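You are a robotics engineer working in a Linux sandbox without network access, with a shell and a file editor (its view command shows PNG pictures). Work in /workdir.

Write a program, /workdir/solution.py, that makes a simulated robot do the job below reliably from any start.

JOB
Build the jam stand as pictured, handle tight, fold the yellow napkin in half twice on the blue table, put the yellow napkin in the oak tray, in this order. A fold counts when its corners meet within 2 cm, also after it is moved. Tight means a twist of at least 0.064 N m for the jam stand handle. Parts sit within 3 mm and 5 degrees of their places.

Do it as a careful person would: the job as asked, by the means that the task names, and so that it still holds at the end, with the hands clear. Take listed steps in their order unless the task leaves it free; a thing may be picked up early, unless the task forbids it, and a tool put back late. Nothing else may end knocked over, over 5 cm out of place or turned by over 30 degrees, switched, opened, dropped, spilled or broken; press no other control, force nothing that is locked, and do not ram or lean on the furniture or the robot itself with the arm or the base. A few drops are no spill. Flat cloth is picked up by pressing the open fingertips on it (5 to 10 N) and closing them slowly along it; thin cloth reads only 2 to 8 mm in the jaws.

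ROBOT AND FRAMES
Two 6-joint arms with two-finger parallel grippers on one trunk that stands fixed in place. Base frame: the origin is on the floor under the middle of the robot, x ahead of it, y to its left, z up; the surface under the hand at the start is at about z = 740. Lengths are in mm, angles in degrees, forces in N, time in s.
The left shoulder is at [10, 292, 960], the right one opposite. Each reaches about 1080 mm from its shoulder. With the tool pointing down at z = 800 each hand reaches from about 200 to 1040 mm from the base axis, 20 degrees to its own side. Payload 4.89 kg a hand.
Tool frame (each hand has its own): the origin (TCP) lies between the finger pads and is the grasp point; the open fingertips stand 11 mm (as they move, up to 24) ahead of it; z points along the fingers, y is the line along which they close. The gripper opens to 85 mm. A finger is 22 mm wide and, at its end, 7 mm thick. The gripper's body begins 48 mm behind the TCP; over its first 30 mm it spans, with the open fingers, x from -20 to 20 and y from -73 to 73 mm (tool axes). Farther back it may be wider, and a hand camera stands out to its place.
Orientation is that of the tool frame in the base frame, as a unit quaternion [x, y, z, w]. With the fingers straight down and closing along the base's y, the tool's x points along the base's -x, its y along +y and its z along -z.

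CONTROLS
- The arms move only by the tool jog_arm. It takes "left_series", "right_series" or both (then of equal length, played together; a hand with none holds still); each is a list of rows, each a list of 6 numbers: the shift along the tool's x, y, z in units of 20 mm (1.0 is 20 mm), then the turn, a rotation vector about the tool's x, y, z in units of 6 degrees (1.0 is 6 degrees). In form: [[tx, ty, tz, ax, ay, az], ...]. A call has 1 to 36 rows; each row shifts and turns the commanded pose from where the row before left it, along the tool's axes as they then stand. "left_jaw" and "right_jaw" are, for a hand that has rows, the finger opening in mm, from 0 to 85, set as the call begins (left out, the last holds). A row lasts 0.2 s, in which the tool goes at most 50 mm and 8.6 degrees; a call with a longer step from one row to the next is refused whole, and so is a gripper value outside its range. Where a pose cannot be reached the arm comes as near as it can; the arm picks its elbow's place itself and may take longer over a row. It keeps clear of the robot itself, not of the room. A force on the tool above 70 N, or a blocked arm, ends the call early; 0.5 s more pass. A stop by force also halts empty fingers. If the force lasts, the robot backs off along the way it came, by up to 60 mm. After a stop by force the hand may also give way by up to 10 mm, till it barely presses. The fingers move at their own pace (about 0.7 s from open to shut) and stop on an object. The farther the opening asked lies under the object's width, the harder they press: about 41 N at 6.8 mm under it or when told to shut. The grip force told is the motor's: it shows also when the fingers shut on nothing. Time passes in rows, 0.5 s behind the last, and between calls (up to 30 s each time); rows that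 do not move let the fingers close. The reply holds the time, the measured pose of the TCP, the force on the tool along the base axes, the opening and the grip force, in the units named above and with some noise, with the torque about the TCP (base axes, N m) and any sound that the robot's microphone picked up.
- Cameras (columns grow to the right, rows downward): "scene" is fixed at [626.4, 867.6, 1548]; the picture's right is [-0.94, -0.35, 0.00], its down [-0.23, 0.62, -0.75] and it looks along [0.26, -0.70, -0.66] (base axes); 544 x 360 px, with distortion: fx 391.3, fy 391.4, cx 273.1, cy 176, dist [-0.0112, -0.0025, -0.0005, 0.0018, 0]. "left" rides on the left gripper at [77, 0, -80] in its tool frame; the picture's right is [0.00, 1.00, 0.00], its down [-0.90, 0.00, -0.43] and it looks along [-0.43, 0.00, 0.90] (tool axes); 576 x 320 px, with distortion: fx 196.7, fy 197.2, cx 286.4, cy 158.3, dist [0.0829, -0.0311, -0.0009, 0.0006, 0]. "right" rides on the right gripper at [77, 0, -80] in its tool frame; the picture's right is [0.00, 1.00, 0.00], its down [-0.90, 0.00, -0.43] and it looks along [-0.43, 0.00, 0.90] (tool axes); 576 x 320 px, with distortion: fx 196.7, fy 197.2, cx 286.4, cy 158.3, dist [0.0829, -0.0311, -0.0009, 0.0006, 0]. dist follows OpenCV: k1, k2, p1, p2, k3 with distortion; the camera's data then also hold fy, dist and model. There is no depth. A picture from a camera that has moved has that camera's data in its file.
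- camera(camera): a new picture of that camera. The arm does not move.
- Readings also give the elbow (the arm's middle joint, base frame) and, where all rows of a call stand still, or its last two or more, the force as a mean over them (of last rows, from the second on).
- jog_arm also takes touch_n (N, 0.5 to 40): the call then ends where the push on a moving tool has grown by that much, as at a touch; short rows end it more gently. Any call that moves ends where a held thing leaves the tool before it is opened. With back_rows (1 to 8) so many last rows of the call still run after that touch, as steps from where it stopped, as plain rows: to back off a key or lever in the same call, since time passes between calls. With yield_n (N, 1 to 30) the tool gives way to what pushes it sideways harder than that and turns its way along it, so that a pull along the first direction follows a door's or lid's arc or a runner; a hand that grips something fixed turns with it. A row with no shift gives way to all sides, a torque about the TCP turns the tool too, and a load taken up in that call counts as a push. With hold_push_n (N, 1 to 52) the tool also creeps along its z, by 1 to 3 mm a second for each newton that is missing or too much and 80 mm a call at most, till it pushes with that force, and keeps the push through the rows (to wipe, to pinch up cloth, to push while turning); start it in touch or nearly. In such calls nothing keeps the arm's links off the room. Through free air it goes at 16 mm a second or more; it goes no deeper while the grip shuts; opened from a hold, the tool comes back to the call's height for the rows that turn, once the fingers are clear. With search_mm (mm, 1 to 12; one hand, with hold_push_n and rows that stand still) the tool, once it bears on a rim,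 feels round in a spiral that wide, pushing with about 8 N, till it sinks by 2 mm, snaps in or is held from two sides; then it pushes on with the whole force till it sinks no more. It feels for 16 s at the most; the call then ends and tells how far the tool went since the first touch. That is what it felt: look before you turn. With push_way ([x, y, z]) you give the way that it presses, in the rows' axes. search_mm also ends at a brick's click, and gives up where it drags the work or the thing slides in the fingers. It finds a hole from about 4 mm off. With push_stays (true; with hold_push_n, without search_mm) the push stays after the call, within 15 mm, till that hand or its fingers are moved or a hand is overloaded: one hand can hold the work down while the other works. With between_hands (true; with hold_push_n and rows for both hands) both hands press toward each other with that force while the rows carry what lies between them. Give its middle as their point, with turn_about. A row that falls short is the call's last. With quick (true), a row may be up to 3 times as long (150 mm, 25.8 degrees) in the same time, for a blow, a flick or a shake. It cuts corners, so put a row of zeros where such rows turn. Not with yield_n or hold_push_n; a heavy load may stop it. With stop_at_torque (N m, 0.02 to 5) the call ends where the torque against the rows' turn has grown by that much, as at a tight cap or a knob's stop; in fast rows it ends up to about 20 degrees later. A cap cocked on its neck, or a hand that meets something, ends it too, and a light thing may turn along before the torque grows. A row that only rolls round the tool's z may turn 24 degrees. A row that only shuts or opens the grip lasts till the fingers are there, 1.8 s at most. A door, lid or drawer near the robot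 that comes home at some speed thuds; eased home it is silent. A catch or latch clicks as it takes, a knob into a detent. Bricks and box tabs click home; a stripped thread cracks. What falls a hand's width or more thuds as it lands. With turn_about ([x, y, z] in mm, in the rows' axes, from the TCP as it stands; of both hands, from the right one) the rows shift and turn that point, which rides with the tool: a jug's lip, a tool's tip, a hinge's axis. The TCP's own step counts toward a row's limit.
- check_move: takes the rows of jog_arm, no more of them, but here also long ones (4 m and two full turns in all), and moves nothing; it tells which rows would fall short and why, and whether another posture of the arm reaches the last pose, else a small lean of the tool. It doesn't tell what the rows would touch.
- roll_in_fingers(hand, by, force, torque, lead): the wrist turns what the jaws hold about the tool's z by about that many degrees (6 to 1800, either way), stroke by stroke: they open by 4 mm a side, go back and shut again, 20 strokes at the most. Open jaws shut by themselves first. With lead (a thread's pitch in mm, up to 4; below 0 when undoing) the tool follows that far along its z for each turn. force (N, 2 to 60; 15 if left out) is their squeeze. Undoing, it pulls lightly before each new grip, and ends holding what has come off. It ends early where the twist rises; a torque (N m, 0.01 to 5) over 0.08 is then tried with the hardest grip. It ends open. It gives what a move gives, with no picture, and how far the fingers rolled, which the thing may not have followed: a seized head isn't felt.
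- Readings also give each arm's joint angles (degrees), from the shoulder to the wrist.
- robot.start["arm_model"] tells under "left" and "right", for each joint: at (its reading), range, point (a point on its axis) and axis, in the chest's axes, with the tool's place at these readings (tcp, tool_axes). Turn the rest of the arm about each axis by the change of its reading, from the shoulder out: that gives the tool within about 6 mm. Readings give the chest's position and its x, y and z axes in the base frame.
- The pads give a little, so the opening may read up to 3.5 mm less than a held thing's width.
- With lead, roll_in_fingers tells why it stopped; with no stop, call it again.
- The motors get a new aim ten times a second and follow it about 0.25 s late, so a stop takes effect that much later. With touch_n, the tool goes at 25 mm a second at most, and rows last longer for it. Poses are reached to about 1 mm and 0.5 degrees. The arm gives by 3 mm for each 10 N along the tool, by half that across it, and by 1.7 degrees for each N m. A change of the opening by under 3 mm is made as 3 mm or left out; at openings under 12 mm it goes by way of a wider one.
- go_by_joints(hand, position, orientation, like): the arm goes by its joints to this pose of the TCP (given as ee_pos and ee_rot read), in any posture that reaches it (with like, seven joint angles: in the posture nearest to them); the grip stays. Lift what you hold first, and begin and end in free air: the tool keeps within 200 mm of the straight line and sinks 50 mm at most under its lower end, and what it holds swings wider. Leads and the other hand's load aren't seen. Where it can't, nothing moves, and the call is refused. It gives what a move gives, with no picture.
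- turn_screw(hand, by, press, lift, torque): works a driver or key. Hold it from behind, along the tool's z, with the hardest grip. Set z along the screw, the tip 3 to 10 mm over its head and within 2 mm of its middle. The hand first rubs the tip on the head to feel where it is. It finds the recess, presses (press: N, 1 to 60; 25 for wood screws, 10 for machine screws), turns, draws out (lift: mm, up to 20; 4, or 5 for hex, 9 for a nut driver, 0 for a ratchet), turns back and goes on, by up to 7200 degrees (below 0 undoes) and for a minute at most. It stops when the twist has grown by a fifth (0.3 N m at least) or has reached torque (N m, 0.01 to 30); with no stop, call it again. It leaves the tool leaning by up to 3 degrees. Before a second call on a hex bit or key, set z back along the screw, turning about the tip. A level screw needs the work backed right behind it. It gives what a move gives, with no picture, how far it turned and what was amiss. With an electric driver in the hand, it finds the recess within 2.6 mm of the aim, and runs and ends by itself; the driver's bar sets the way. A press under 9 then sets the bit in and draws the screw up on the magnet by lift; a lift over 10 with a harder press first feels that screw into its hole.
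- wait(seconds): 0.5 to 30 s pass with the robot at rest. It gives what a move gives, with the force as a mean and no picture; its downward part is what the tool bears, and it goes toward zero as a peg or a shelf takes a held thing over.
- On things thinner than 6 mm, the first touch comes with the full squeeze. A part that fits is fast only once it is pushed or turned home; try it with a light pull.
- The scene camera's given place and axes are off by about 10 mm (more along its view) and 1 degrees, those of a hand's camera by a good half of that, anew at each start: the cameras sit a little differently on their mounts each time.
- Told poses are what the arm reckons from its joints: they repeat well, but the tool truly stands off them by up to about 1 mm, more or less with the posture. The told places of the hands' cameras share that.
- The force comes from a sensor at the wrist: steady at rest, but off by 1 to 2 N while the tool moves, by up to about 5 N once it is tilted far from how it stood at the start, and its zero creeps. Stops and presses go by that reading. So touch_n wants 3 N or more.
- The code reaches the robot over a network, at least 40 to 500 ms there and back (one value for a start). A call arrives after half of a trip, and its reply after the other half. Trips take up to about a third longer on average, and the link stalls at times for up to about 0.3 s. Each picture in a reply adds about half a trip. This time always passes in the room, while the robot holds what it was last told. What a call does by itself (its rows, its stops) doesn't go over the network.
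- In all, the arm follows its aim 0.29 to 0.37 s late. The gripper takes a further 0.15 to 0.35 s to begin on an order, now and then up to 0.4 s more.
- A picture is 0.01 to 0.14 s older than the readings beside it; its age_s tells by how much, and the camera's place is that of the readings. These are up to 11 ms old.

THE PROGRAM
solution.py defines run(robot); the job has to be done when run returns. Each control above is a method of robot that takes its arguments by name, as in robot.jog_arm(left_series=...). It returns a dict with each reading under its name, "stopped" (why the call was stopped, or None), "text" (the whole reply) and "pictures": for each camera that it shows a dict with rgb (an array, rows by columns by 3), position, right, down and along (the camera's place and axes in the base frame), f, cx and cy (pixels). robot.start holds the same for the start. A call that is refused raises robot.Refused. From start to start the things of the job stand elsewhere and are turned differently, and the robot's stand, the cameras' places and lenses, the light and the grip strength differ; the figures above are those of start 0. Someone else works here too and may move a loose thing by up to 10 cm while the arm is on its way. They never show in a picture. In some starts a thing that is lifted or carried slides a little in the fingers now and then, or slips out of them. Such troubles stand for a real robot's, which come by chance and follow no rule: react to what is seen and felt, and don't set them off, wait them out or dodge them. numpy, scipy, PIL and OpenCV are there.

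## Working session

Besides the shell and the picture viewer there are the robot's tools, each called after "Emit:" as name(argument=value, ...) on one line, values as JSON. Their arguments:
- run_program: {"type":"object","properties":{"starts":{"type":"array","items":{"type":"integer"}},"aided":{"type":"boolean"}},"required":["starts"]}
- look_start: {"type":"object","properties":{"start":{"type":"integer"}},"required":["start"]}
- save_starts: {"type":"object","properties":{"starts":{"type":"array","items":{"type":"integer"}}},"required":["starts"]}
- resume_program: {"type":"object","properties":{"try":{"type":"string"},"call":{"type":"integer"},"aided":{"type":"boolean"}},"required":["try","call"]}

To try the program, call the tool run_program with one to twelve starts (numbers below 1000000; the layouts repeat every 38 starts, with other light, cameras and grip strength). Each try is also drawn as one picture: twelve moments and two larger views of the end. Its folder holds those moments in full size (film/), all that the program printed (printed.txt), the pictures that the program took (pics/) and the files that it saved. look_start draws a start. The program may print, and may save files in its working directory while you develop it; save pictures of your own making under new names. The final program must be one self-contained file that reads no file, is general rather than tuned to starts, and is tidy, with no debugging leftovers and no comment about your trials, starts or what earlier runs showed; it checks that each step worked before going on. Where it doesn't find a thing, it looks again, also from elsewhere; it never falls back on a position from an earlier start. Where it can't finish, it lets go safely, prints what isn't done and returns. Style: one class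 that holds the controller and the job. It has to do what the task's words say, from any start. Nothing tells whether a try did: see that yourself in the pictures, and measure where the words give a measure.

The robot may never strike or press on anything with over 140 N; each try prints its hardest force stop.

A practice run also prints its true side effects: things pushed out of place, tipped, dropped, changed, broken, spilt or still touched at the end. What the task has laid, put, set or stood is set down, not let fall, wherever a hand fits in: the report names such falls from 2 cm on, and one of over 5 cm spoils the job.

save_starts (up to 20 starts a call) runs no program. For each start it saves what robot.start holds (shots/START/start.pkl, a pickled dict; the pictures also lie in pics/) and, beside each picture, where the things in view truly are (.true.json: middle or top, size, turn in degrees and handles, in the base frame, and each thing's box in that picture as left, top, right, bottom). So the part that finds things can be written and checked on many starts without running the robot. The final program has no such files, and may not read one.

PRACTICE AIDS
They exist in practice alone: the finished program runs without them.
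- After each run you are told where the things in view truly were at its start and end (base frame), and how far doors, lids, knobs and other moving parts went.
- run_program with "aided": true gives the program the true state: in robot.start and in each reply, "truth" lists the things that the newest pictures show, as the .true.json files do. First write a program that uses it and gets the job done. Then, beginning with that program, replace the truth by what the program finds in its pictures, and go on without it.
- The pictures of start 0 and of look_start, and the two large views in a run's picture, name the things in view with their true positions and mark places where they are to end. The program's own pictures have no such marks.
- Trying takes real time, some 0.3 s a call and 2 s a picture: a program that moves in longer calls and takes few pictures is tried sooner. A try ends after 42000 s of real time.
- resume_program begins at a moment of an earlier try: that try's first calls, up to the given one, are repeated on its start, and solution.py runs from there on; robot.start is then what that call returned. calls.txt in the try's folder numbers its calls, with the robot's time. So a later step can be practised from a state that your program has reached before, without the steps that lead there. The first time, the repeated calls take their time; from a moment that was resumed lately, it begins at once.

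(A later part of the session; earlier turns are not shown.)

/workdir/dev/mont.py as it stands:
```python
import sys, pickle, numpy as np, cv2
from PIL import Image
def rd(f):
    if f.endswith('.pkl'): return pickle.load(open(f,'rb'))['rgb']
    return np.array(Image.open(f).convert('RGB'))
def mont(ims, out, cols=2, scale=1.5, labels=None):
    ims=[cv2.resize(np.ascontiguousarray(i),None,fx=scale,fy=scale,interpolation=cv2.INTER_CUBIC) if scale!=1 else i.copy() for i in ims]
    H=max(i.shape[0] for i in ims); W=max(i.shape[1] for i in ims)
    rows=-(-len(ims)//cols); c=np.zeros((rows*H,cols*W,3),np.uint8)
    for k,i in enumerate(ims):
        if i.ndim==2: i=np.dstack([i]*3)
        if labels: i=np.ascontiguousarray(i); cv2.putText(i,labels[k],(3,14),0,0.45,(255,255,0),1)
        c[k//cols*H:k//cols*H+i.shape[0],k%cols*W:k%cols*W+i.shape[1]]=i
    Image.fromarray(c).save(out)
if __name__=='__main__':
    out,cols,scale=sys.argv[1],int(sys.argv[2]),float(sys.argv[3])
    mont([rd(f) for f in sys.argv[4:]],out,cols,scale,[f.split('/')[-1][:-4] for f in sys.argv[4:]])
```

View /workdir/view/a.png

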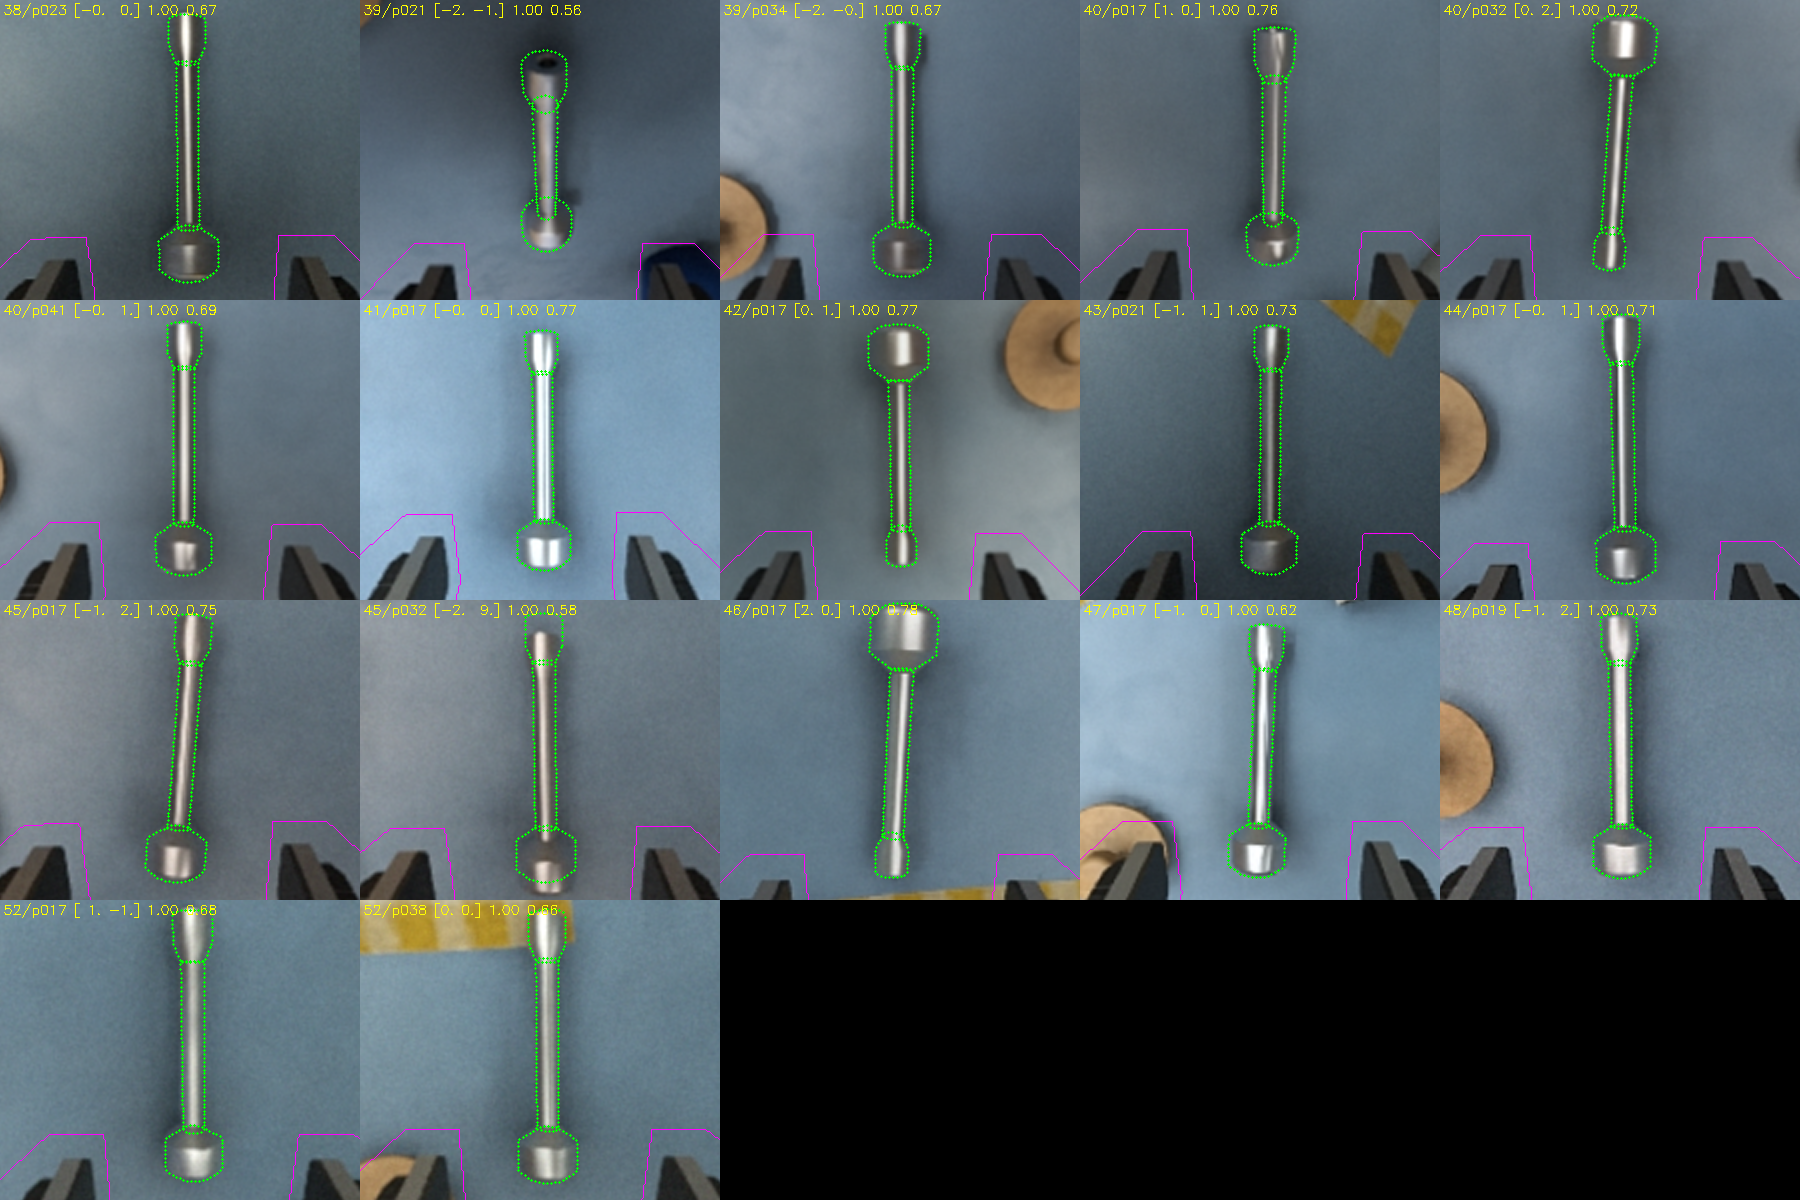

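```bash
cd /workdir; for d in runs/019_*; do echo == $d; grep -B2 -A1 HITCH $d/log.txt | grep -v "touch_down\|TOUCH\|^--\|recover" | grep -B2 -v "go into its seat" | cut -c1-200 | grep -v "go into its seat"; done; cat runs/019_start38/printed.txt | head -20
```

```text
== runs/019_start38
167 R 406.8 grip<take_standing<fit_round [828.6, -197.2, 797.9] F [-0.4, -0.02, 0.6] w 56.0 36.1  
168 R 409.1 travel<bring<fit_round [811.8, -201.4, 953.7] F [0.2, 0.2, -0.2] w 45.1 0.1 stopped in row 7 (right hand): the held thing left the tool; the commanded pose is now the measured one ['heard:
HITCH Hitch('stopped in row 7 (right hand): the held thing left the tool; the commanded pose is now the measured one')
183 R 436.1 travel<survey<fit_round [806.6, -59.8, 1016.3] F [0.12, 0.1, 0.33] w 85.1 0.0  
184 LOOK right survey<fit_round
HITCH Hitch('not found: marmalade')
== runs/019_start39
== runs/019_start40
   FIT lying handle [ 999.1 -227.4  740.   -91.1] moved [  -0.5   -4.6   -0.  -185.1] sight 1.00 match 0.72 off [0.1 1.6] yaw -10.1 z [729.0, 773.0] tilt 86
33 R 77.6 take_lying<stand_handle [983.0, -224.0, 837.2] F [0.1, 0.1, 0.3] w 21.3 0.0  ['right hand out of reach, approached as far as the arm can: row 12 (row 12: joint 6 at its end (1 is at the shou
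HITCH Hitch('the right hand did not get to its aim')
197 R 452.4 take_standing<fit_round [887.1, -235.0, 779.3] F [-0.3, -0.3, 0.5] w 35.7 0.1  
198 R 454.3 grip<take_standing<fit_round [887.1, -235.0, 779.3] F [-0.14, -0.23, 0.43] w 6.6 0.1  
HITCH Hitch('the lid is not in the jaws')
== runs/019_start41
121 R 310.3 grip<take_standing<fit_round [803.6, -329.0, 798.0] F [-0.54, -0.17, 0.07] w 55.6 38.0  
122 R 312.3 travel<bring<fit_round [803.4, -329.3, 940.9] F [-0.5, -0.3, -0.9] w 44.8 0.0 stopped in row 6 (right hand): the held thing left the tool; the commanded pose is now the measured one 
HITCH Hitch('stopped in row 6 (right hand): the held thing left the tool; the commanded pose is now the measured one')
== runs/019_start42
   FIT lying handle [ 955.  -233.3  740.   -83.4] moved [   0.4   -3.2   -0.  -179.5] sight 1.00 match 0.77 off [0.  0.7] yaw -4.4 z [728.0, 774.0] tilt 87
18 R 35.3 take_lying<stand_handle [945.5, -200.5, 842.5] F [0.4, 0.6, 0.3] w 21.2 0.1  ['right hand out of reach, approached as far as the arm can: row 2 (row 2: joint 3 at its end (1 is at the should
HITCH Hitch('the right hand did not get to its aim')
    ~~~~~~~~~~~~^^
                                           ~~~~~~~~~~~^^^^^^
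== runs/019_start43
== runs/019_start44
== runs/019_start45
21 R 41.2 take_lying<stand_handle [991.9, -264.5, 835.5] F [-0.1, 0.6, -0.7] w 10.0 40.5  
22 R 42.7 travel<bring<stand_handle [976.0, -265.1, 894.7] F [0.0, -0.4, -0.9] w 0.0 30.3 stopped in row 4 (right hand): the held thing left the tool; the commanded pose is now the measured one ['hear
HITCH Hitch('stopped in row 4 (right hand): the held thing left the tool; the commanded pose is now the measured one')
== runs/019_start46
   FIT lying handle [ 965.  -208.7  740.   -97.3] moved [  -1.    -7.9   -0.  -184. ] sight 1.00 match 0.78 off [2.  0.3] yaw -5.3 z [728.0, 774.0] tilt 87
18 R 44.1 take_lying<stand_handle [956.9, -204.5, 838.3] F [-0.1, 0.3, -0.1] w 21.2 0.0  ['right hand out of reach, approached as far as the arm can: row 13 (row 13: joint 6 at its end (1 is at the sh
HITCH Hitch('the right hand did not get to its aim')
23 R 54.4 travel<survey<stand_handle [880.1, -204.4, 1000.2] F [0.6, 0.5, 0.2] w 85.3 0.0  ['right hand out of reach, approached as far as the arm can: row 2 (row 2: joint 6 at its end (1 is at the sh
HITCH Hitch('the right hand did not get to its aim')
28 R 62.8 travel<survey<stand_handle [879.7, -203.2, 1000.3] F [-0.5, 0.4, -0.1] w 85.3 0.1  ['right hand out of reach, approached as far as the arm can: row 2 (row 2: joint 6 at its end (1 is at the 
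HITCH Hitch('the right hand did not get to its aim')
33 R 71.3 travel<survey<stand_handle [880.0, -203.3, 1000.4] F [0.6, -0.1, -0.5] w 85.3 0.0  ['right hand out of reach, approached as far as the arm can: row 2 (row 2: joint 6 at its end (1 is at the 
HITCH Hitch('the right hand did not get to its aim')
== runs/019_start47
76 LOOK right confirm<take_standing<fit_round
   FIT raspberry [ 786.4 -315.   740.    -0. ] moved [0. 0. 0. 0.] sight 1.00 match 0.00 off [-30.6  43. ] yaw -1.0 z [740.0, 800.0] tilt 0
HITCH Hitch('the raspberry is no longer where it was')
== runs/019_start48
== runs/019_start52
~~~~~~~~~~~~~~~~^^
  File "solution.py", line 888, in build_stand
    self.persist(self.fit_round, name, side, RECESS_FLOOR, BASE_TOP - RECESS_FLOOR)
    ~~~~~~~~~~~~^^^^^^^^^^^^^^^^^^^^^^^^^^^^^^^^^^^^^^^^^^^^^^^^^^^^^^^^^^^^^^^^^^^
  File "solution.py", line 804, in persist
    return step(*arguments)
  File "solution.py", line 855, in fit_round
    self.survey()
    ~~~~~~~~~~~^^
  File "solution.py", line 1102, in survey
    v = Job.survey(self, *a)
  File "solution.py", line 612, in survey
    raise self.Hitch('not found: ' + ', '.join(missing))
<run_path>.Job.Hitch: not found: marmalade
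```

```bash
cd /workdir; for s in 48 41 40; do echo == $s; sed -n '/fold_once/,$p' runs/019_start$s/log.txt | grep -v "calibrate\|^  File\|~~\|^    [a-z]" | cut -c1-215; done
```

```text
== 48
   CLOTH (array([834.5,  23.7, 742. ]), 6.9, array([356.6, 342.8]), np.False_)
   MOUNT [-1.1 -0.4  0.  -0.2  0.2 -0.4]
   CLOTH (array([835.6,  24.3, 742. ]), 6.7, array([356.5, 346.5]), np.True_)
334 L 674.3 fold_once [817.7, 181.4, 954.1] F [0.3, -0.1, -0.1] w 85.2 0.0  
334 R 674.3 fold_once [853.5, -132.5, 954.0] F [-0.1, 0.0, 0.6] w 84.9 0.0  
335 LOOK left fold_once
   NAP spread 502 AD 357 BC 358 [[637, 177, 741], [679, -172, 741], [1034, -129, 741], [991, 221, 741]] 751.0
336 LOOK right fold_once
   NAP spread 502 AD 357 BC 358 [[637, 177, 741], [679, -172, 741], [1034, -129, 741], [991, 221, 741]] 751.0
   CLOTH (array([835.8,  24.3, 742. ]), 6.5, array([355.2, 347.8]), np.False_)
337 L 677.3 pinch_up<fold_once [816.9, 181.9, 766.9] F [0.6, 0.4, 0.9] w 30.1 0.1  
337 R 677.3 pinch_up<fold_once [854.8, -133.0, 767.1] F [-0.6, -0.5, 0.5] w 30.1 0.0  
338 L 678.8 pinch_up<fold_once [817.3, 181.6, 764.5] F [-0.27, 0.81, 6.14] w 30.4 0.7  
338 R 678.8 pinch_up<fold_once [854.8, -132.9, 765.0] F [-1.69, -0.53, 5.84] w 30.4 0.7  
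339 L 685.2 pinch_up<fold_once [817.1, 181.6, 765.1] F [-0.93, 0.6, 7.86] w 2.5 6.1  
339 R 685.2 pinch_up<fold_once [855.0, -132.8, 765.5] F [-0.26, -0.01, 8.22] w 2.5 7.3  
340 L 686.8 pinch_up<fold_once [816.0, 181.6, 777.8] F [0.5, 0.4, -0.2] w 2.5 5.7  
340 R 686.8 pinch_up<fold_once [854.0, -133.4, 778.5] F [-0.4, -0.4, -0.6] w 2.5 7.6  
341 L 691.6 fold_once [576.1, 182.6, 954.5] F [1.3, 0.3, 0.1] w 2.5 6.0  
341 R 691.6 fold_once [575.7, -135.8, 954.1] F [0.7, -0.6, -0.2] w 2.5 7.3  
342 L 697.0 fold_once [762.4, 183.1, 771.1] F [0.6, 0.4, 0.7] w 2.5 6.1  
342 R 697.0 fold_once [760.7, -133.9, 770.8] F [-1.3, 0.1, 0.0] w 2.5 7.1  
343 L 698.7 fold_once [762.4, 183.1, 771.0] F [0.77, 0.36, 0.76] w 25.1 0.1  
344 L 700.5 fold_once [763.1, 183.6, 861.4] F [0.8, 0.3, 0.0] w 25.1 0.1  
345 L 703.9 look_at_napkin<fold_once [746.9, 83.8, 949.8] F [0.8, 0.3, -0.5] w 85.2 0.0  
346 LOOK left look_at_napkin<fold_once
   NAP spread 360 AD 2 BC 5 [[589, 206, 741], [586, -152, 741], [587, -154, 736], [589, 204, 740]] 761.0
   CLOTH (array([682.8,  24.3, 742. ]), 0.0, array([162.1, 351.5]), np.True_)
347 L 708.2 fold_again [559.3, 58.2, 830.2] F [0.6, 0.0, 0.4] w 62.3 0.1  
348 L 711.5 take_at_edge<fold_again [594.5, -137.4, 761.4] F [-2.5, -0.1, -2.3] w 62.9 1.9  
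349 L 713.5 take_at_edge<fold_again [578.6, -137.1, 751.7] F [0.4, -0.6, 0.3] w 1.9 34.7  
350 L 714.5 take_at_edge<fold_again [578.5, -137.2, 751.7] F [0.46, -0.45, 0.41] w 1.9 35.3  
351 L 722.1 fold_again [577.2, 185.5, 761.9] F [0.4, -0.6, 1.2] w 1.9 34.8  
351 R 722.1 fold_again [738.2, 177.3, 774.3] F [0.0, -1.1, 0.8] w 2.5 7.7  
352 L 723.9 fold_again [577.3, 185.7, 760.7] F [0.32, -0.4, 0.89] w 13.9 0.0  
353 L 726.5 fold_again [527.2, 185.4, 821.2] F [0.4, -0.2, 0.1] w 13.9 0.0  
354 R 728.7 fold_again [738.2, 177.3, 774.3] F [-0.07, -0.65, 0.24] w 22.3 0.1  
355 R 731.6 fold_again [698.6, 117.2, 874.5] F [0.4, -0.8, -0.4] w 22.3 0.0  
356 R 735.0 look_at_napkin<fold_again [732.9, 92.6, 954.0] F [-0.2, 0.3, -0.3] w 85.2 0.0  
357 LOOK right look_at_napkin<fold_again
   NAP spread 8 AD 1 BC 1 [[584, 201, 740], [587, 207, 740], [586, 207, 741], [584, 200, 739]] 762.0
   CLOTH (array([685.7, 124.7, 742. ]), 1.8, array([169.4, 171.3]), np.True_)
358 L 737.7 lay_in_tray [530.3, 191.4, 820.3] F [-0.1, -0.3, 0.5] w 49.9 0.2  
358 R 737.7 lay_in_tray [639.1, -150.1, 980.2] F [0.4, 0.1, 0.4] w 50.5 0.1  
359 L 739.9 take_at_edge<lay_in_tray [594.0, 192.9, 761.1] F [-1.2, -0.6, -1.1] w 62.0 1.0  
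360 L 741.8 take_at_edge<lay_in_tray [578.3, 191.2, 752.7] F [1.0, 0.1, 3.0] w 2.8 34.8  
361 L 742.8 take_at_edge<lay_in_tray [578.2, 191.2, 752.7] F [0.98, 0.13, 3.07] w 2.8 35.0  
362 L 750.8 lay_in_tray [903.5, 424.1, 785.3] F [0.3, 0.0, 0.3] w 2.8 35.3  
363 L 752.4 lay_in_tray [938.3, 441.2, 780.1] F [-0.9, -1.6, 8.6] w 3.1 35.2  
364 L 754.4 lay_in_tray [937.2, 443.4, 776.0] F [0.7, 0.0, 0.4] w 13.9 0.2  
365 L 755.6 lay_in_tray [937.3, 443.2, 776.0] F [0.79, -0.03, 0.28] w 13.9 0.0  
366 L 758.4 lay_in_tray [938.6, 442.8, 889.5] F [0.8, 0.8, -0.3] w 13.9 0.1  
367 L 760.7 look_at_napkin<lay_in_tray [906.7, 397.6, 953.4] F [0.9, 1.0, -0.4] w 85.2 0.1  
368 LOOK left look_at_napkin<lay_in_tray
   NAP spread 10 AD 1 BC 4 [[956, 466, 747], [965, 462, 747], [962, 464, 748], [956, 466, 746]] 766.0
   CLOTH (array([852.7, 404.4, 748. ]), -18.4, array([174.2, 176.8]), np.False_)
369 L 762.4 look_at_napkin<lay_in_tray [929.7, 437.4, 988.5] F [0.6, 0.2, -0.3] w 85.2 0.1  
370 LOOK left look_at_napkin<lay_in_tray
   NAP spread 10 AD 1 BC 4 [[956, 466, 747], [965, 462, 747], [962, 464, 748], [956, 466, 746]] 766.0
   CLOTH (array([852.4, 404. , 748. ]), -18.4, array([173.9, 175.8]), np.False_)
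371 L 765.7  [579.9, 330.1, 1038.4] F [1.1, 0.5, 0.4] w 85.2 0.2  
371 R 765.7  [580.9, -329.6, 1040.2] F [0.0, 0.3, 0.6] w 50.5 0.1  
END 765.7
== 41
   CLOTH (array([832. ,  18.6, 742. ]), 7.1, array([354.1, 342.7]), np.False_)
   MOUNT [ 5.1 -0.1  0.4 -0.4  0.2  0.2]
   CLOTH (array([835.1,  26. , 742. ]), 7.3, array([355.7, 345.5]), np.True_)
303 L 641.5 fold_once [815.0, 182.5, 953.9] F [-0.3, -0.9, 0.0] w 85.2 0.0  
303 R 641.5 fold_once [855.6, -130.5, 956.5] F [0.0, -0.3, -0.3] w 85.2 0.0  
304 LOOK left fold_once
   NAP spread 502 AD 357 BC 358 [[637, 177, 741], [679, -172, 741], [1034, -129, 741], [991, 221, 741]] 751.0
305 LOOK right fold_once
   NAP spread 502 AD 357 BC 358 [[637, 177, 741], [679, -172, 741], [1034, -129, 741], [991, 221, 741]] 751.0
   CLOTH (array([835.4,  25.2, 742. ]), 6.7, array([355., 348.]), np.False_)
306 L 644.6 pinch_up<fold_once [816.0, 182.5, 767.2] F [0.5, -0.4, 0.3] w 30.0 0.1  
306 R 644.6 pinch_up<fold_once [855.7, -131.3, 766.9] F [-0.2, -0.1, 0.0] w 30.4 0.1  
307 L 646.1 pinch_up<fold_once [815.9, 182.4, 764.6] F [-0.78, 0.0, 6.46] w 30.4 1.1  
307 R 646.1 pinch_up<fold_once [855.8, -131.1, 764.3] F [-0.53, 0.18, 6.05] w 30.4 0.6  
308 L 652.5 pinch_up<fold_once [816.3, 181.9, 765.0] F [0.24, -1.1, 7.78] w 2.0 38.2  
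308 R 652.5 pinch_up<fold_once [856.1, -131.2, 764.7] F [-2.21, -0.62, 8.41] w 1.6 4.8  
309 L 654.1 pinch_up<fold_once [815.0, 182.8, 777.9] F [0.0, -0.9, -0.4] w 2.0 37.8  
309 R 654.1 pinch_up<fold_once [854.3, -130.0, 778.8] F [0.1, 0.0, -1.0] w 1.2 3.9  
310 L 659.0 fold_once [575.1, 184.0, 952.5] F [0.1, -0.4, -0.3] w 2.0 37.8  
310 R 659.0 fold_once [575.3, -131.8, 953.1] F [0.3, 0.1, -0.2] w 1.2 3.4  
311 L 664.4 fold_once [761.0, 183.5, 772.1] F [-0.8, 0.8, -1.1] w 2.0 38.0  
311 R 664.4 fold_once [761.1, -132.1, 770.9] F [0.1, -0.5, -0.7] w 1.2 2.9  
312 L 666.1 fold_once [761.1, 183.5, 771.9] F [-0.75, 0.41, -0.77] w 24.8 0.0  
313 L 667.9 fold_once [760.6, 184.1, 861.6] F [-0.5, -0.1, -1.3] w 24.8 0.0  
314 L 671.3 look_at_napkin<fold_once [746.9, 85.7, 950.3] F [0.0, 0.1, -0.5] w 85.2 0.0  
315 LOOK left look_at_napkin<fold_once
   NAP spread 375 AD 18 BC 27 [[592, 218, 740], [575, -138, 724], [590, -157, 736], [587, 201, 739]] 755.0
   CLOTH (array([681.2,  28.3, 742. ]), 0.0, array([159.1, 362.1]), np.True_)
316 L 675.7 fold_again [560.0, 56.9, 829.8] F [2.5, -1.0, 1.8] w 62.4 0.0  
317 L 679.1 take_at_edge<fold_again [595.0, -139.6, 761.2] F [0.5, -2.1, -1.0] w 62.8 1.3  
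318 L 681.1 take_at_edge<fold_again [578.4, -138.7, 751.5] F [3.2, -1.5, 2.1] w 3.2 38.0  
319 L 682.1 take_at_edge<fold_again [578.4, -138.7, 751.5] F [3.18, -1.54, 2.17] w 3.2 38.0  
320 L 684.2 fold_again [577.5, -96.6, 818.4] F [3.2, -1.5, 1.3] w 3.2 38.2 stopped in row 7 (right hand): the held thing left the tool; the commanded pose is now the measured one 
320 R 684.2 fold_again [746.6, -93.6, 838.0] F [0.2, -0.5, -0.8] w 0.4 0.1 stopped in row 7 (right hand): the held thing left the tool; the commanded pose is now the measured one 
FAILED Traceback (most recent call last):
<run_path>.Job.Hitch: stopped in row 7 (right hand): the held thing left the tool; the commanded pose is now the measured one

END 684.2
== 40
   CLOTH (array([830.7,  19.6, 742. ]), 6.7, array([363.2, 351.6]), np.False_)
   MOUNT [-2.7  1.   9.5 -0.4  0.8 -0.3]
   CLOTH (array([835.6,  24.7, 742. ]), 7.0, array([356.3, 346. ]), np.True_)
317 L 670.2 fold_once [816.3, 182.3, 954.2] F [-0.8, -0.2, 0.6] w 85.0 0.1  
317 R 670.2 fold_once [854.4, -131.3, 955.7] F [-0.4, -0.9, 0.2] w 84.7 0.0  
318 LOOK left fold_once
   NAP spread 502 AD 357 BC 358 [[637, 177, 741], [679, -172, 741], [1034, -129, 741], [991, 221, 741]] 751.0
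319 LOOK right fold_once
   NAP spread 502 AD 357 BC 358 [[637, 177, 741], [679, -172, 741], [1034, -129, 741], [991, 221, 741]] 751.0
   CLOTH (array([836.4,  24.5, 742. ]), 6.9, array([355.3, 348.3]), np.False_)
320 L 673.1 pinch_up<fold_once [816.0, 181.1, 767.1] F [0.2, -0.3, 1.1] w 30.1 0.0  
320 R 673.1 pinch_up<fold_once [855.8, -131.4, 767.6] F [-0.1, -0.8, 0.2] w 30.4 0.0  
321 L 674.6 pinch_up<fold_once [815.8, 180.9, 764.4] F [-0.86, 0.01, 5.38] w 30.1 0.6  
321 R 674.6 pinch_up<fold_once [855.5, -131.5, 764.6] F [-0.84, -0.52, 6.08] w 30.8 0.8  
322 L 681.0 pinch_up<fold_once [816.2, 180.8, 765.2] F [-0.05, -0.78, 7.81] w 2.1 37.9  
322 R 681.0 pinch_up<fold_once [856.1, -131.7, 765.1] F [-1.22, -1.79, 8.28] w 2.4 7.0  
323 L 682.6 pinch_up<fold_once [816.3, 181.9, 777.7] F [0.0, -0.7, 0.3] w 2.1 37.8  
323 R 682.6 pinch_up<fold_once [854.1, -132.3, 778.1] F [0.0, -0.5, -0.7] w 2.1 5.4  
324 L 687.3 fold_once [575.6, 182.4, 953.2] F [-0.1, 0.0, 0.1] w 2.1 37.7  
324 R 687.3 fold_once [576.4, -133.1, 953.7] F [0.1, -0.8, -0.3] w 2.1 5.1  
325 L 692.7 fold_once [762.3, 182.7, 771.9] F [-0.4, -0.2, 0.8] w 2.1 37.6  
325 R 692.7 fold_once [761.1, -134.4, 769.8] F [-0.8, -0.4, -0.1] w 2.1 4.6  
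326 L 694.7 fold_once [762.2, 182.7, 771.9] F [-0.49, -0.2, 0.87] w 24.8 0.1  
327 L 696.5 fold_once [761.8, 182.8, 861.9] F [0.2, -0.1, -0.1] w 24.8 0.2  
328 L 699.8 look_at_napkin<fold_once [748.5, 85.0, 949.4] F [0.0, -0.1, -0.8] w 84.7 0.0  
329 LOOK left look_at_napkin<fold_once
   NAP spread 364 AD 6 BC 6 [[590, 208, 741], [589, -150, 741], [589, -156, 740], [588, 202, 740]] 759.0
   CLOTH (array([682.5,  24. , 742. ]), 0.0, array([160.6, 353. ]), np.True_)
330 L 704.1 fold_again [560.4, 55.7, 830.3] F [0.0, 0.6, 0.1] w 62.6 0.0  
331 L 707.5 take_at_edge<fold_again [594.1, -140.2, 760.5] F [-0.5, 1.0, -1.5] w 62.6 0.4  
332 L 709.5 take_at_edge<fold_again [578.7, -140.3, 751.4] F [-0.2, 1.3, -0.2] w 2.1 37.7  
333 L 710.4 take_at_edge<fold_again [578.6, -140.4, 751.2] F [-0.27, 1.17, -0.03] w 2.1 38.1  
334 L 718.0 fold_again [584.2, 189.5, 762.4] F [14.4, 1.9, 0.0] w 2.1 38.1  
334 R 718.0 fold_again [733.0, 178.0, 773.5] F [-14.1, -2.8, 0.2] w 2.1 4.5  
335 L 720.8 fold_again [586.7, 190.0, 762.9] F [1.38, 0.63, 1.01] w 13.6 0.1  
336 L 723.3 fold_again [529.7, 189.0, 822.2] F [0.5, 0.8, -0.9] w 14.0 0.1  
337 R 725.1 fold_again [737.8, 177.2, 773.7] F [-0.75, -0.6, 0.2] w 22.0 0.1  
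338 R 728.2 fold_again [697.8, 117.4, 874.1] F [-0.3, -0.4, -0.2] w 22.0 0.0  
339 R 731.6 look_at_napkin<fold_again [732.6, 94.5, 954.1] F [-0.5, -0.3, -0.4] w 85.0 0.0  
340 LOOK right look_at_napkin<fold_again
   NAP spread 43 AD 6 BC 19 [[581, 209, 739], [620, 216, 749], [608, 229, 741], [581, 203, 738]] 772.0
   CLOTH (array([690.8, 141.7, 742. ]), 0.0, array([177.3, 165.2]), np.True_)
341 L 734.2 lay_in_tray [530.3, 211.2, 819.9] F [0.5, 0.5, -0.9] w 50.0 0.1  
341 R 734.2 lay_in_tray [639.3, -149.5, 979.6] F [-0.8, -0.3, -0.1] w 50.0 0.0  
342 L 736.4 take_at_edge<lay_in_tray [594.0, 211.1, 761.7] F [-2.7, 0.6, -3.3] w 62.3 1.4  
343 L 738.4 take_at_edge<lay_in_tray [579.0, 211.2, 752.8] F [-3.4, 2.0, 0.2] w 1.8 37.2  
344 L 739.3 take_at_edge<lay_in_tray [578.9, 211.2, 752.8] F [-3.3, 1.83, 0.55] w 1.8 38.1  
345 L 741.1 take_at_edge<lay_in_tray [579.1, 211.0, 751.2] F [-0.57, 0.83, 0.26] w 29.7 0.0  
346 L 743.5 take_at_edge<lay_in_tray [595.1, 211.2, 758.4] F [-7.2, 0.3, -8.3] w 63.3 6.2  
347 L 745.5 take_at_edge<lay_in_tray [579.5, 211.3, 753.3] F [-12.9, 1.7, -5.5] w 2.1 35.5  
348 L 746.4 take_at_edge<lay_in_tray [579.5, 211.3, 753.3] F [-12.82, 1.27, -5.25] w 2.1 35.6  
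349 L 749.0 take_at_edge<lay_in_tray [579.4, 211.4, 753.3] F [0.45, 0.37, -1.43] w 30.1 0.0  
350 L 752.4 take_at_edge<lay_in_tray [596.4, 211.1, 756.3] F [-17.3, -0.3, -16.8] w 65.5 13.3  
351 L 754.2 take_at_edge<lay_in_tray [578.7, 211.8, 749.1] F [-30.4, 0.0, -23.1] w 3.5 37.6  
352 L 755.1 take_at_edge<lay_in_tray [578.7, 211.8, 749.1] F [-30.11, -0.07, -22.72] w 3.5 37.8  
353 L 763.1 lay_in_tray [930.1, 401.8, 817.5] F [-0.4, -0.6, 0.1] w 2.4 37.7  
354 L 765.3 lay_in_tray [995.1, 444.0, 801.3] F [-0.7, -0.3, 0.0] w 2.4 37.5  
FAILED Traceback (most recent call last):
               + [self.by_tips(corner - back * way_in + height * UP, R) for back, height in ((170, 66), (90, 30), (0, 8))]}, step=15)
               ^^^^^^^^^^^^^^^^^^^^^^^^^^^^^^^^^^^^^^^^^^^^^^^^^^^^^^^^^^^^^^^^^^^^^^^^^^^^^^^^^^^^^^^^^^^^^^^^^^^^^^^^^^^^^^^^^^^^^^
<run_path>.Job.Hitch: the left hand did not get to its aim

END 765.3
```

```bash
cd /workdir; cat dev/nap12.py; for s in 0 1 2 3 4 5 6 7 8 9 11 14; do echo "== $s"; head -c 1500 runs/018_start$s/log.txt | cut -c1-200 | head -3; done 2>/dev/null | head -30
```

```text
HS = ['left', 'right']; SG = {'left': 1, 'right': -1}; XE = 605
def tcp(pt, R, w=0): return np.array(pt, float) - R @ np.array([0, 0, tipz(w)]), R
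def spread(c): return max(np.linalg.norm(a-b) for a in c for b in c)
def res(b, name, cam='left'):
    b.pic = b.snap(cam, name); c = b.nap()
    if c is None: log('RES', name, 'not seen'); return
    d = (c - c[2]); t = b.thing('yellow napkin')[0]
    log('RES %-6s %3.0f  C%s A%s B%s D%s top %d %.2f' % (name, spread(c), c[2].round().astype(int), d[0].round().astype(int), d[1].round().astype(int), d[3].round().astype(int), t['top_z'], t['lies_open'])); return c.astype(float)
def pinch(b, P, R, W, F, top=70):
    hs = list(P)
    b.move({h: [tcp(P[h] + top*UP, R[h], W), tcp(P[h] + 4*UP, R[h], W)] for h in hs}, jaw=W, step=30)
    b.still(hs, 4, hold_push_n=F, tag='press')
    b.still(hs, 4, jaw=0, hold_push_n=F, tag='pinch')
R0 = {h: rz(-SG[h]*90) @ DOWN for h in HS}
def fold1(b, over, Y=25, tl=25):
    A, Bc, C, D = b.nap().astype(float)
    ex = (D-A+C-Bc); ex /= np.linalg.norm(ex); ey = np.cross(UP, ex); yaw = np.degrees(np.arctan2(ex[1], ex[0]))
    mid = (A+Bc+C+D)/4; half = np.linalg.norm(A+D-Bc-C)/4 - 16; L = np.linalg.norm(D+C-A-Bc)/4
    b.move({h: [(np.array([780, 25 + SG[h]*220, 950]), R0[h])] for h in HS})
    pinch(b, {h: mid + SG[h]*half*ey for h in HS}, {h: rz(yaw) @ R0[h] for h in HS}, 30, 8)
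    def at(h, c, z, a, t): return tcp(np.r_[c[:2], 741 + z] + SG[h]*half*rz(a)[:, 1], rz(a) @ ry(t) @ R0[h])
    def path(pts, **kw): b.move({h: [at(h, *x) for x in pts] for h in HS}, **kw)
    end = XE - over + L - 16
    path([(mid, 20, yaw, 0), (mid, L + 10, yaw, 0), ([XE - 30, Y], L + 10, 0, 0)], step=25, hold=2)
    path([([XE - 30, Y], L - 80, 0, 0), ([XE + 20, Y], L - 95, 0, tl*.3), ([XE + 85, Y], 45, 0, tl*.8), ([end, Y], 10, 0, tl)], step=15)
    return np.array([end, Y - half, 741]), half, L
def faces(b, Y, R, name, W=62):
    way = {}
    for h in Y:
        n = R[h][:, 1]*np.sign(R[h][2, 1]); x = XE - 4 - 11*abs(R[h][0, 0])
        way[h] = [tcp(np.array([px, Y[h], z]) + n*W/2, R[h], W) for px, z in ((545, 760), (560, 719), (x, 719), (x, 728))]
    b.move(way, jaw=W, step=30); res(b, name)
    b.move({h: [tcp([XE - 4 - 11*abs(R[h][0, 0]), Y[h], 744], R[h])] for h in Y}, jaw=0, step=4, hold=2, tag='pinch')
def calib(b, h):
    s = SG[h]; o = 'left' if h == 'right' else 'right'
    b.move({o: [([560, -s*400, 1050], DOWN)], h: [([740, s*60, 1000], DOWN)]}, hold=1); b.snap(h, 'cal')
    for p, a, t in (((720, 30, 860), 0, -25), ((790, 70, 870), 75, -10), ((750, 90, 920), 75, 15), ((730, 50, 860), 0, 15), ((760, 10, 880), -75, 25)):
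        b.move({h: [([p[0], s*p[1], p[2]], rz(-s*a) @ ry(t) @ DOWN)]}, hold=1); b.snap(h, 'cal')
    if h == 'left':
        b.move({h: [([700, 330, 980], DOWN)]}, hold=1); b.snap(h, 'tray0')
        b.move({h: [([620, 150, 900], ry(25) @ DOWN)]}, hold=1); b.snap(h, 'edge')
    else:
        b.move({h: [([760, -300, 1000], DOWN)]}, hold=1); b.snap(h, 'parts')
        b.move({h: [([720, -300, 900], ry(15) @ DOWN)]}, hold=1); b.snap(h, 'base')
def fold2(b, E, half, L, over, peak=100, inset=16, slack=6, back=8, zr=756, wr=14, seq=1, xin=0, pitch=20, tl=25, slope=.7):
    b.still('left', 3, jaw=25)
    b.move({'left': [(b.cmd['left'][0] - 25*b.cmd['left'][1][:, 2] + 10*UP, None), (b.cmd['left'][0] + 90*UP, None)]}, step=30)
    Rf = ry(-70) @ R0['left']
    b.move({'left': [([640, 130, 860], ry(-30) @ R0['left']), ([560, 60, 830], ry(-60) @ R0['left'])]}, jaw=60); c = res(b, 'fold1')
    y0 = (c[1, 1] + c[2, 1])/2 + inset; y1 = (c[0, 1] + c[3, 1])/2 - inset - back
    faces(b, {'left': y0}, {'left': Rf}, 'open'); res(b, 'shut')
    way = {'left': [], 'right': []}; N = 16
    for k in range(1, N + 1):
        a = 180*k/N; u = .5*k/N + .25*(1 - np.cos(np.radians(a))); s = np.sin(np.radians(a))
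        z = min(peak*2*np.sqrt(u*(1 - u)) if u < .5 else peak, slope*(1 - u)*(y1 - y0))
        way['left'].append(tcp([XE - 4 + xin*u, y0 + (y1 - y0)*u, 744 + z + (zr - 744)*u], ry((pitch - 20)*s) @ Rf @ rz(-a)))
        way['right'].append(tcp([E[0] - slack*min(1, k/3), E[1] + (2*half - back)*u, 751 + z], rv([1, -1, 0], 12*u) @ ry(tl*max(0, 1 - k/5)) @ rz(-a) @ R0['right']))
    b.move(way, step=20, hold=2); res(b, 'laid2')
    out = {'left': [(b.cmd['left'][0] + [-35, 0, 0], None), (b.cmd['left'][0] + [-50, 0, 60], None)], 'right': [(b.cmd['right'][0] + 30*UP, None), (b.cmd['right'][0] + [-40, -60, 100], None)]}
    for hs in ([HS], [['left'], ['right']], [['right'], ['left']])[seq]:
        b.still(hs, 3, jaw={'left': wr, 'right': 22}); b.move({h: out[h] for h in hs}, step=15)
        if seq and len(hs) and hs[0] == HS[seq - 1]: res(b, 'half')
    b.move({'right': [([690, 70, 900], ry(10) @ DOWN)]}, jaw=85)
    return res(b, 'fold2', 'right')
def carry(b, c, q=16, hl=70, tilt=0, g=66, zf=8):
    tray = [x for x in b.r.start['truth'] if x['name'] == 'napkin tray'][0]
    tc = np.array(tray['top']); ta = (tray['yaw'] + 45) % 90 - 45
    y = c[:, 1].mean() - q; Rb = b.cmd['left'][1]
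    b.move({'left': [([530, y, 820], Rb)], 'right': [([640, -150, 950], DOWN)]}, jaw=50)
    faces(b, {'left': y}, {'left': Rb}, 'open3'); res(b, 'shut3')
    G = tc + rz(ta) @ [g + 16 - q, g, 0]; d = rz(45 + ta)[:, 0]
    for lean in range(0, 45, 2):
        Rt = ry(-lean) @ rz(ta) @ rx(-tilt) @ DOWN
        if np.hypot(*(G - 242*Rt[:, 2] - [60, 420, 0])[:2]) < 870: break
    S = np.array([XE - 5, y, 741]); Rf = ry(-45) @ R0['right']; log('lean', lean, 'tray', tc, ta)
    way = [tcp(S + [-25, 15, 30], Rf), tcp(S + [-25, 60, hl], rz(-30) @ Rf)]
    b.move({'left': way + [tcp(G - 170*d + (hl - 4)*UP, Rt), tcp(G - 90*d + 30*UP, Rt), tcp(G + zf*UP, Rt)]}, step=15, hold=2); res(b, 'laid4')
    b.move({'left': [tcp(G + (zf + 3)*UP, Rt, 14)]}, jaw=14, hold=3)
    z = Rt[:, 2]
    b.move({'left': [tcp(G + (zf + 3)*UP - 30*z + 8*d, Rt, 20), tcp(G + 90*UP - 30*z, Rt, 20), (tc + [-40, 0, 150], ry(-10) @ DOWN)]}, step=15)
    b.still('left', 3, jaw=85); c = res(b, 'tray'); log('RES in', ((c - tc) @ rz(ta)).mean(0))
== 0
VAR (17, {'back': 0}, {})
NAP [[637.0, 177.0, 741.0], [679.0, -172.0, 741.0], [1034.0, -129.0, 741.0], [991.0, 221.0, 741.0]] 751.0 0.99
L  err [-0.7  0.3  0. ] 0.1 t 3.4 [779.3, 245.3, 950.0] F [-0.3, 0.0, 0.4] T [-0.01, -0.05, 0.01] w 85.2 0.1  
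== 1
VAR (17, {'back': 8}, {})
NAP [[637.0, 177.0, 741.0], [679.0, -172.0, 741.0], [1034.0, -129.0, 741.0], [991.0, 221.0, 741.0]] 751.0 0.99
L  err [ 0.2 -0.3  0.6] 0.3 t 4.2 [780.2, 244.7, 950.6] F [-0.3, 0.0, 0.4] T [-0.02, -0.02, 0.01] w 85.2 0.0  
== 2
VAR (17, {'back': 16}, {})
NAP [[637.0, 177.0, 741.0], [679.0, -172.0, 741.0], [1034.0, -129.0, 741.0], [991.0, 221.0, 741.0]] 751.0 0.99
L  err [ 0.1 -0.9  0.9] 0.2 t 3.1 [780.1, 244.1, 950.9] F [0.2, -0.3, 0.4] T [0.05, 0.03, 0.02] w 85.2 0.1  
== 3
VAR (17, {'back': 24}, {})
NAP [[637.0, 177.0, 741.0], [679.0, -172.0, 741.0], [1034.0, -129.0, 741.0], [991.0, 221.0, 741.0]] 751.0 0.99
L  err [ 0.6  0.4 -0.1] 0.2 t 3.2 [780.6, 245.4, 949.9] F [-0.2, -0.5, 0.0] T [0.06, -0.03, -0.02] w 85.2 0.0  
== 4
VAR (17, {'slope': 0.5, 'back': 0}, {})
NAP [[637.0, 177.0, 741.0], [679.0, -172.0, 741.0], [1034.0, -129.0, 741.0], [991.0, 221.0, 741.0]] 751.0 0.99
L  err [0.  0.3 0.3] 0.4 t 3.3 [780.0, 245.3, 950.3] F [0.1, -0.8, -0.4] T [0.14, 0.0, -0.02] w 85.2 0.2  
== 5
VAR (17, {'slope': 0.5, 'back': 8}, {})
NAP [[637.0, 177.0, 741.0], [679.0, -172.0, 741.0], [1034.0, -129.0, 741.0], [991.0, 221.0, 741.0]] 751.0 0.99
L  err [ 0.2  0.1 -0.1] 0.4 t 3.3 [780.2, 245.1, 949.9] F [-0.3, -0.2, 0.2] T [0.01, -0.07, 0.0] w 85.3 0.1  
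== 6
VAR (17, {'slope': 0.5, 'back': 16}, {})
NAP [[637.0, 177.0, 741.0], [679.0, -172.0, 741.0], [1034.0, -129.0, 741.0], [991.0, 221.0, 741.0]] 751.0 0.99
L  err [-0.2  0.   0.2] 0.3 t 3.3 [779.8, 245.0, 950.2] F [0.2, 0.2, -0.1] T [0.0, 0.0, -0.02] w 85.1 0.1  
== 7
VAR (17, {'slope': 0.9, 'back': 16}, {})
```

```bash
cd /workdir; python dev/mont.py view/a.png 3 1.1 $(for s in 48 40 44 41 47; do ls runs/019_start$s/p*look_at_napkin*; done | head -12); for s in 44 47; do echo == $s; sed -n '/fold_once/,$p' runs/019_start$s/log.txt | grep -v "calibrate\|^  File\|~~\|^    [a-z]" | cut -c1-160 | sed -n '12,45p'; done
```

```text
== 44
333 R 769.6 pinch_up<fold_once [855.7, -134.3, 767.9] F [0.0, 0.3, 0.6] w 30.0 0.0  
334 L 771.5 pinch_up<fold_once [817.2, 181.4, 765.2] F [-1.81, 0.54, 6.82] w 30.4 1.1  
334 R 771.5 pinch_up<fold_once [855.6, -133.5, 764.4] F [-0.84, -0.28, 5.5] w 30.0 0.8  
335 L 778.1 pinch_up<fold_once [817.4, 181.6, 765.8] F [-0.28, 0.87, 8.06] w 2.3 5.9  
335 R 778.1 pinch_up<fold_once [855.5, -133.3, 765.1] F [-0.15, -0.07, 7.82] w 1.9 6.4  
336 L 779.9 pinch_up<fold_once [817.2, 182.1, 778.5] F [-0.8, 0.5, 0.2] w 2.3 4.6  
336 R 779.9 pinch_up<fold_once [855.5, -134.3, 777.8] F [-0.5, 0.2, 0.3] w 1.9 6.4  
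337 L 785.2 fold_once [575.5, 182.4, 954.3] F [-0.5, 0.2, 0.1] w 2.3 4.9  
337 R 785.2 fold_once [574.8, -133.2, 953.4] F [0.5, 0.4, -0.1] w 1.9 6.7  
338 L 790.9 fold_once [761.9, 183.5, 771.5] F [-0.4, -0.4, -1.1] w 2.3 5.4  
338 R 790.9 fold_once [761.5, -135.1, 770.8] F [-0.4, -0.5, 1.0] w 1.9 5.8  
339 L 792.9 fold_once [761.9, 183.5, 771.6] F [-0.61, -0.6, -1.01] w 25.1 0.1  
340 L 795.2 fold_once [762.4, 183.7, 861.3] F [0.3, -0.6, -1.6] w 25.1 0.1  
341 L 798.9 look_at_napkin<fold_once [747.1, 83.8, 950.4] F [0.1, 0.0, -0.7] w 84.7 0.0  
342 LOOK left look_at_napkin<fold_once
   NAP spread 363 AD 5 BC 5 [[589, 207, 740], [588, -151, 740], [589, -156, 739], [588, 202, 740]] 761.0
   CLOTH (array([682.8,  22.6, 742. ]), 0.0, array([162.1, 354.5]), np.True_)
343 L 804.0 fold_again [560.7, 54.6, 829.4] F [-0.8, 0.7, 1.4] w 61.9 0.1  
344 L 807.6 take_at_edge<fold_again [594.1, -140.3, 761.5] F [-0.3, 0.4, 1.6] w 61.9 0.0  
345 L 809.9 take_at_edge<fold_again [578.5, -140.2, 751.1] F [-0.9, 0.4, 0.4] w 1.9 31.8  
346 L 811.1 take_at_edge<fold_again [578.5, -140.2, 751.2] F [-0.73, 0.45, 0.27] w 1.9 31.7  
347 L 819.1 fold_again [583.0, 187.8, 763.8] F [14.0, 2.3, 2.0] w 1.9 31.7  
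347 R 819.1 fold_again [734.2, 178.6, 774.3] F [-13.8, -3.1, 3.5] w 1.5 5.0  
348 L 822.2 fold_again [586.3, 189.1, 764.0] F [2.06, 0.39, 1.95] w 14.1 0.0  
349 L 825.1 fold_again [529.3, 187.0, 823.4] F [0.0, 0.6, 1.4] w 14.1 0.2  
350 R 827.4 fold_again [738.5, 178.0, 773.7] F [0.61, 0.38, 1.85] w 21.7 0.1  
351 R 830.7 fold_again [699.2, 117.2, 874.0] F [-0.1, 0.7, 0.9] w 22.0 0.1  
352 R 834.3 look_at_napkin<fold_again [732.6, 94.3, 953.3] F [-0.1, -0.3, 0.5] w 85.1 0.1  
353 LOOK right look_at_napkin<fold_again
   NAP spread 69 AD 5 BC 31 [[583, 202, 739], [633, 245, 741], [605, 232, 741], [583, 197, 739]] 767.0
   CLOTH (array([690.2, 141.1, 742. ]), 0.0, array([177.3, 195.5]), np.True_)
354 L 837.8 lay_in_tray [529.8, 215.7, 820.9] F [-0.2, -1.1, 1.6] w 50.2 0.1  
354 R 837.8 lay_in_tray [639.7, -150.6, 980.5] F [0.3, 0.1, 1.2] w 50.5 0.0  
355 L 840.2 take_at_edge<lay_in_tray [593.9, 216.0, 761.0] F [0.1, 0.4, 1.9] w 61.9 0.0  
== 47
229 R 506.5 pinch_up<fold_once [856.5, -132.8, 767.3] F [0.4, 0.3, -0.1] w 30.0 0.1  
230 L 508.3 pinch_up<fold_once [816.3, 181.7, 764.4] F [-0.87, -0.2, 6.09] w 30.4 0.6  
230 R 508.3 pinch_up<fold_once [856.9, -132.4, 764.6] F [-0.47, -0.43, 5.4] w 30.4 1.3  
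231 L 514.7 pinch_up<fold_once [816.7, 181.6, 765.1] F [1.16, -1.07, 7.76] w 1.9 40.6  
231 R 514.7 pinch_up<fold_once [857.6, -132.1, 765.2] F [-0.41, 0.86, 8.19] w 1.5 5.7  
232 L 516.4 pinch_up<fold_once [815.8, 181.8, 778.2] F [0.3, -0.5, 0.4] w 1.9 40.7  
232 R 516.4 pinch_up<fold_once [854.8, -133.1, 777.3] F [1.5, 0.0, -1.6] w 1.5 4.0  
233 L 521.3 fold_once [574.4, 180.8, 954.2] F [0.3, -0.2, 0.2] w 1.9 41.1  
233 R 521.3 fold_once [574.5, -132.9, 953.2] F [1.5, -0.3, -1.5] w 1.1 5.4  
234 L 526.8 fold_once [762.0, 183.2, 771.0] F [0.1, 0.3, 1.2] w 1.9 40.9  
234 R 526.8 fold_once [761.6, -133.3, 772.2] F [0.8, 0.3, -1.5] w 1.1 4.5  
235 L 528.7 fold_once [761.9, 183.2, 770.9] F [-0.06, 0.14, 1.14] w 24.7 0.0  
236 L 530.5 fold_once [762.4, 183.2, 861.3] F [0.1, -0.3, 0.4] w 24.7 0.0  
237 L 533.9 look_at_napkin<fold_once [746.8, 85.5, 950.3] F [0.1, -0.1, 0.1] w 85.1 0.1  
238 LOOK left look_at_napkin<fold_once
   NAP spread 375 AD 16 BC 25 [[592, 218, 740], [575, -139, 726], [589, -157, 737], [588, 202, 740]] 755.0
   CLOTH (array([682.2,  27.1, 742. ]), 0.0, array([162.1, 362.1]), np.True_)
239 L 538.3 fold_again [560.0, 53.6, 829.0] F [-1.2, -2.2, -0.9] w 61.9 0.1  
240 L 541.7 take_at_edge<fold_again [593.0, -142.3, 761.5] F [-1.5, -3.1, -1.6] w 61.9 0.0  
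241 L 543.7 take_at_edge<fold_again [577.9, -141.6, 751.5] F [0.0, -2.8, 1.0] w 1.5 41.3  
242 L 544.6 take_at_edge<fold_again [577.8, -141.6, 751.3] F [0.23, -2.74, 1.09] w 1.5 40.8  
243 L 547.0 fold_again [577.5, -81.7, 829.4] F [-1.8, -2.9, -1.3] w 1.5 41.0 stopped in row 8 (right hand): the held thing left the tool; the commanded pose is 
243 R 547.0 fold_again [744.9, -79.4, 849.3] F [1.3, 0.3, -1.1] w 0.0 0.1 stopped in row 8 (right hand): the held thing left the tool; the commanded pose is now
FAILED Traceback (most recent call last):
<run_path>.Job.Hitch: stopped in row 8 (right hand): the held thing left the tool; the commanded pose is now the measured one

END 547.0
```

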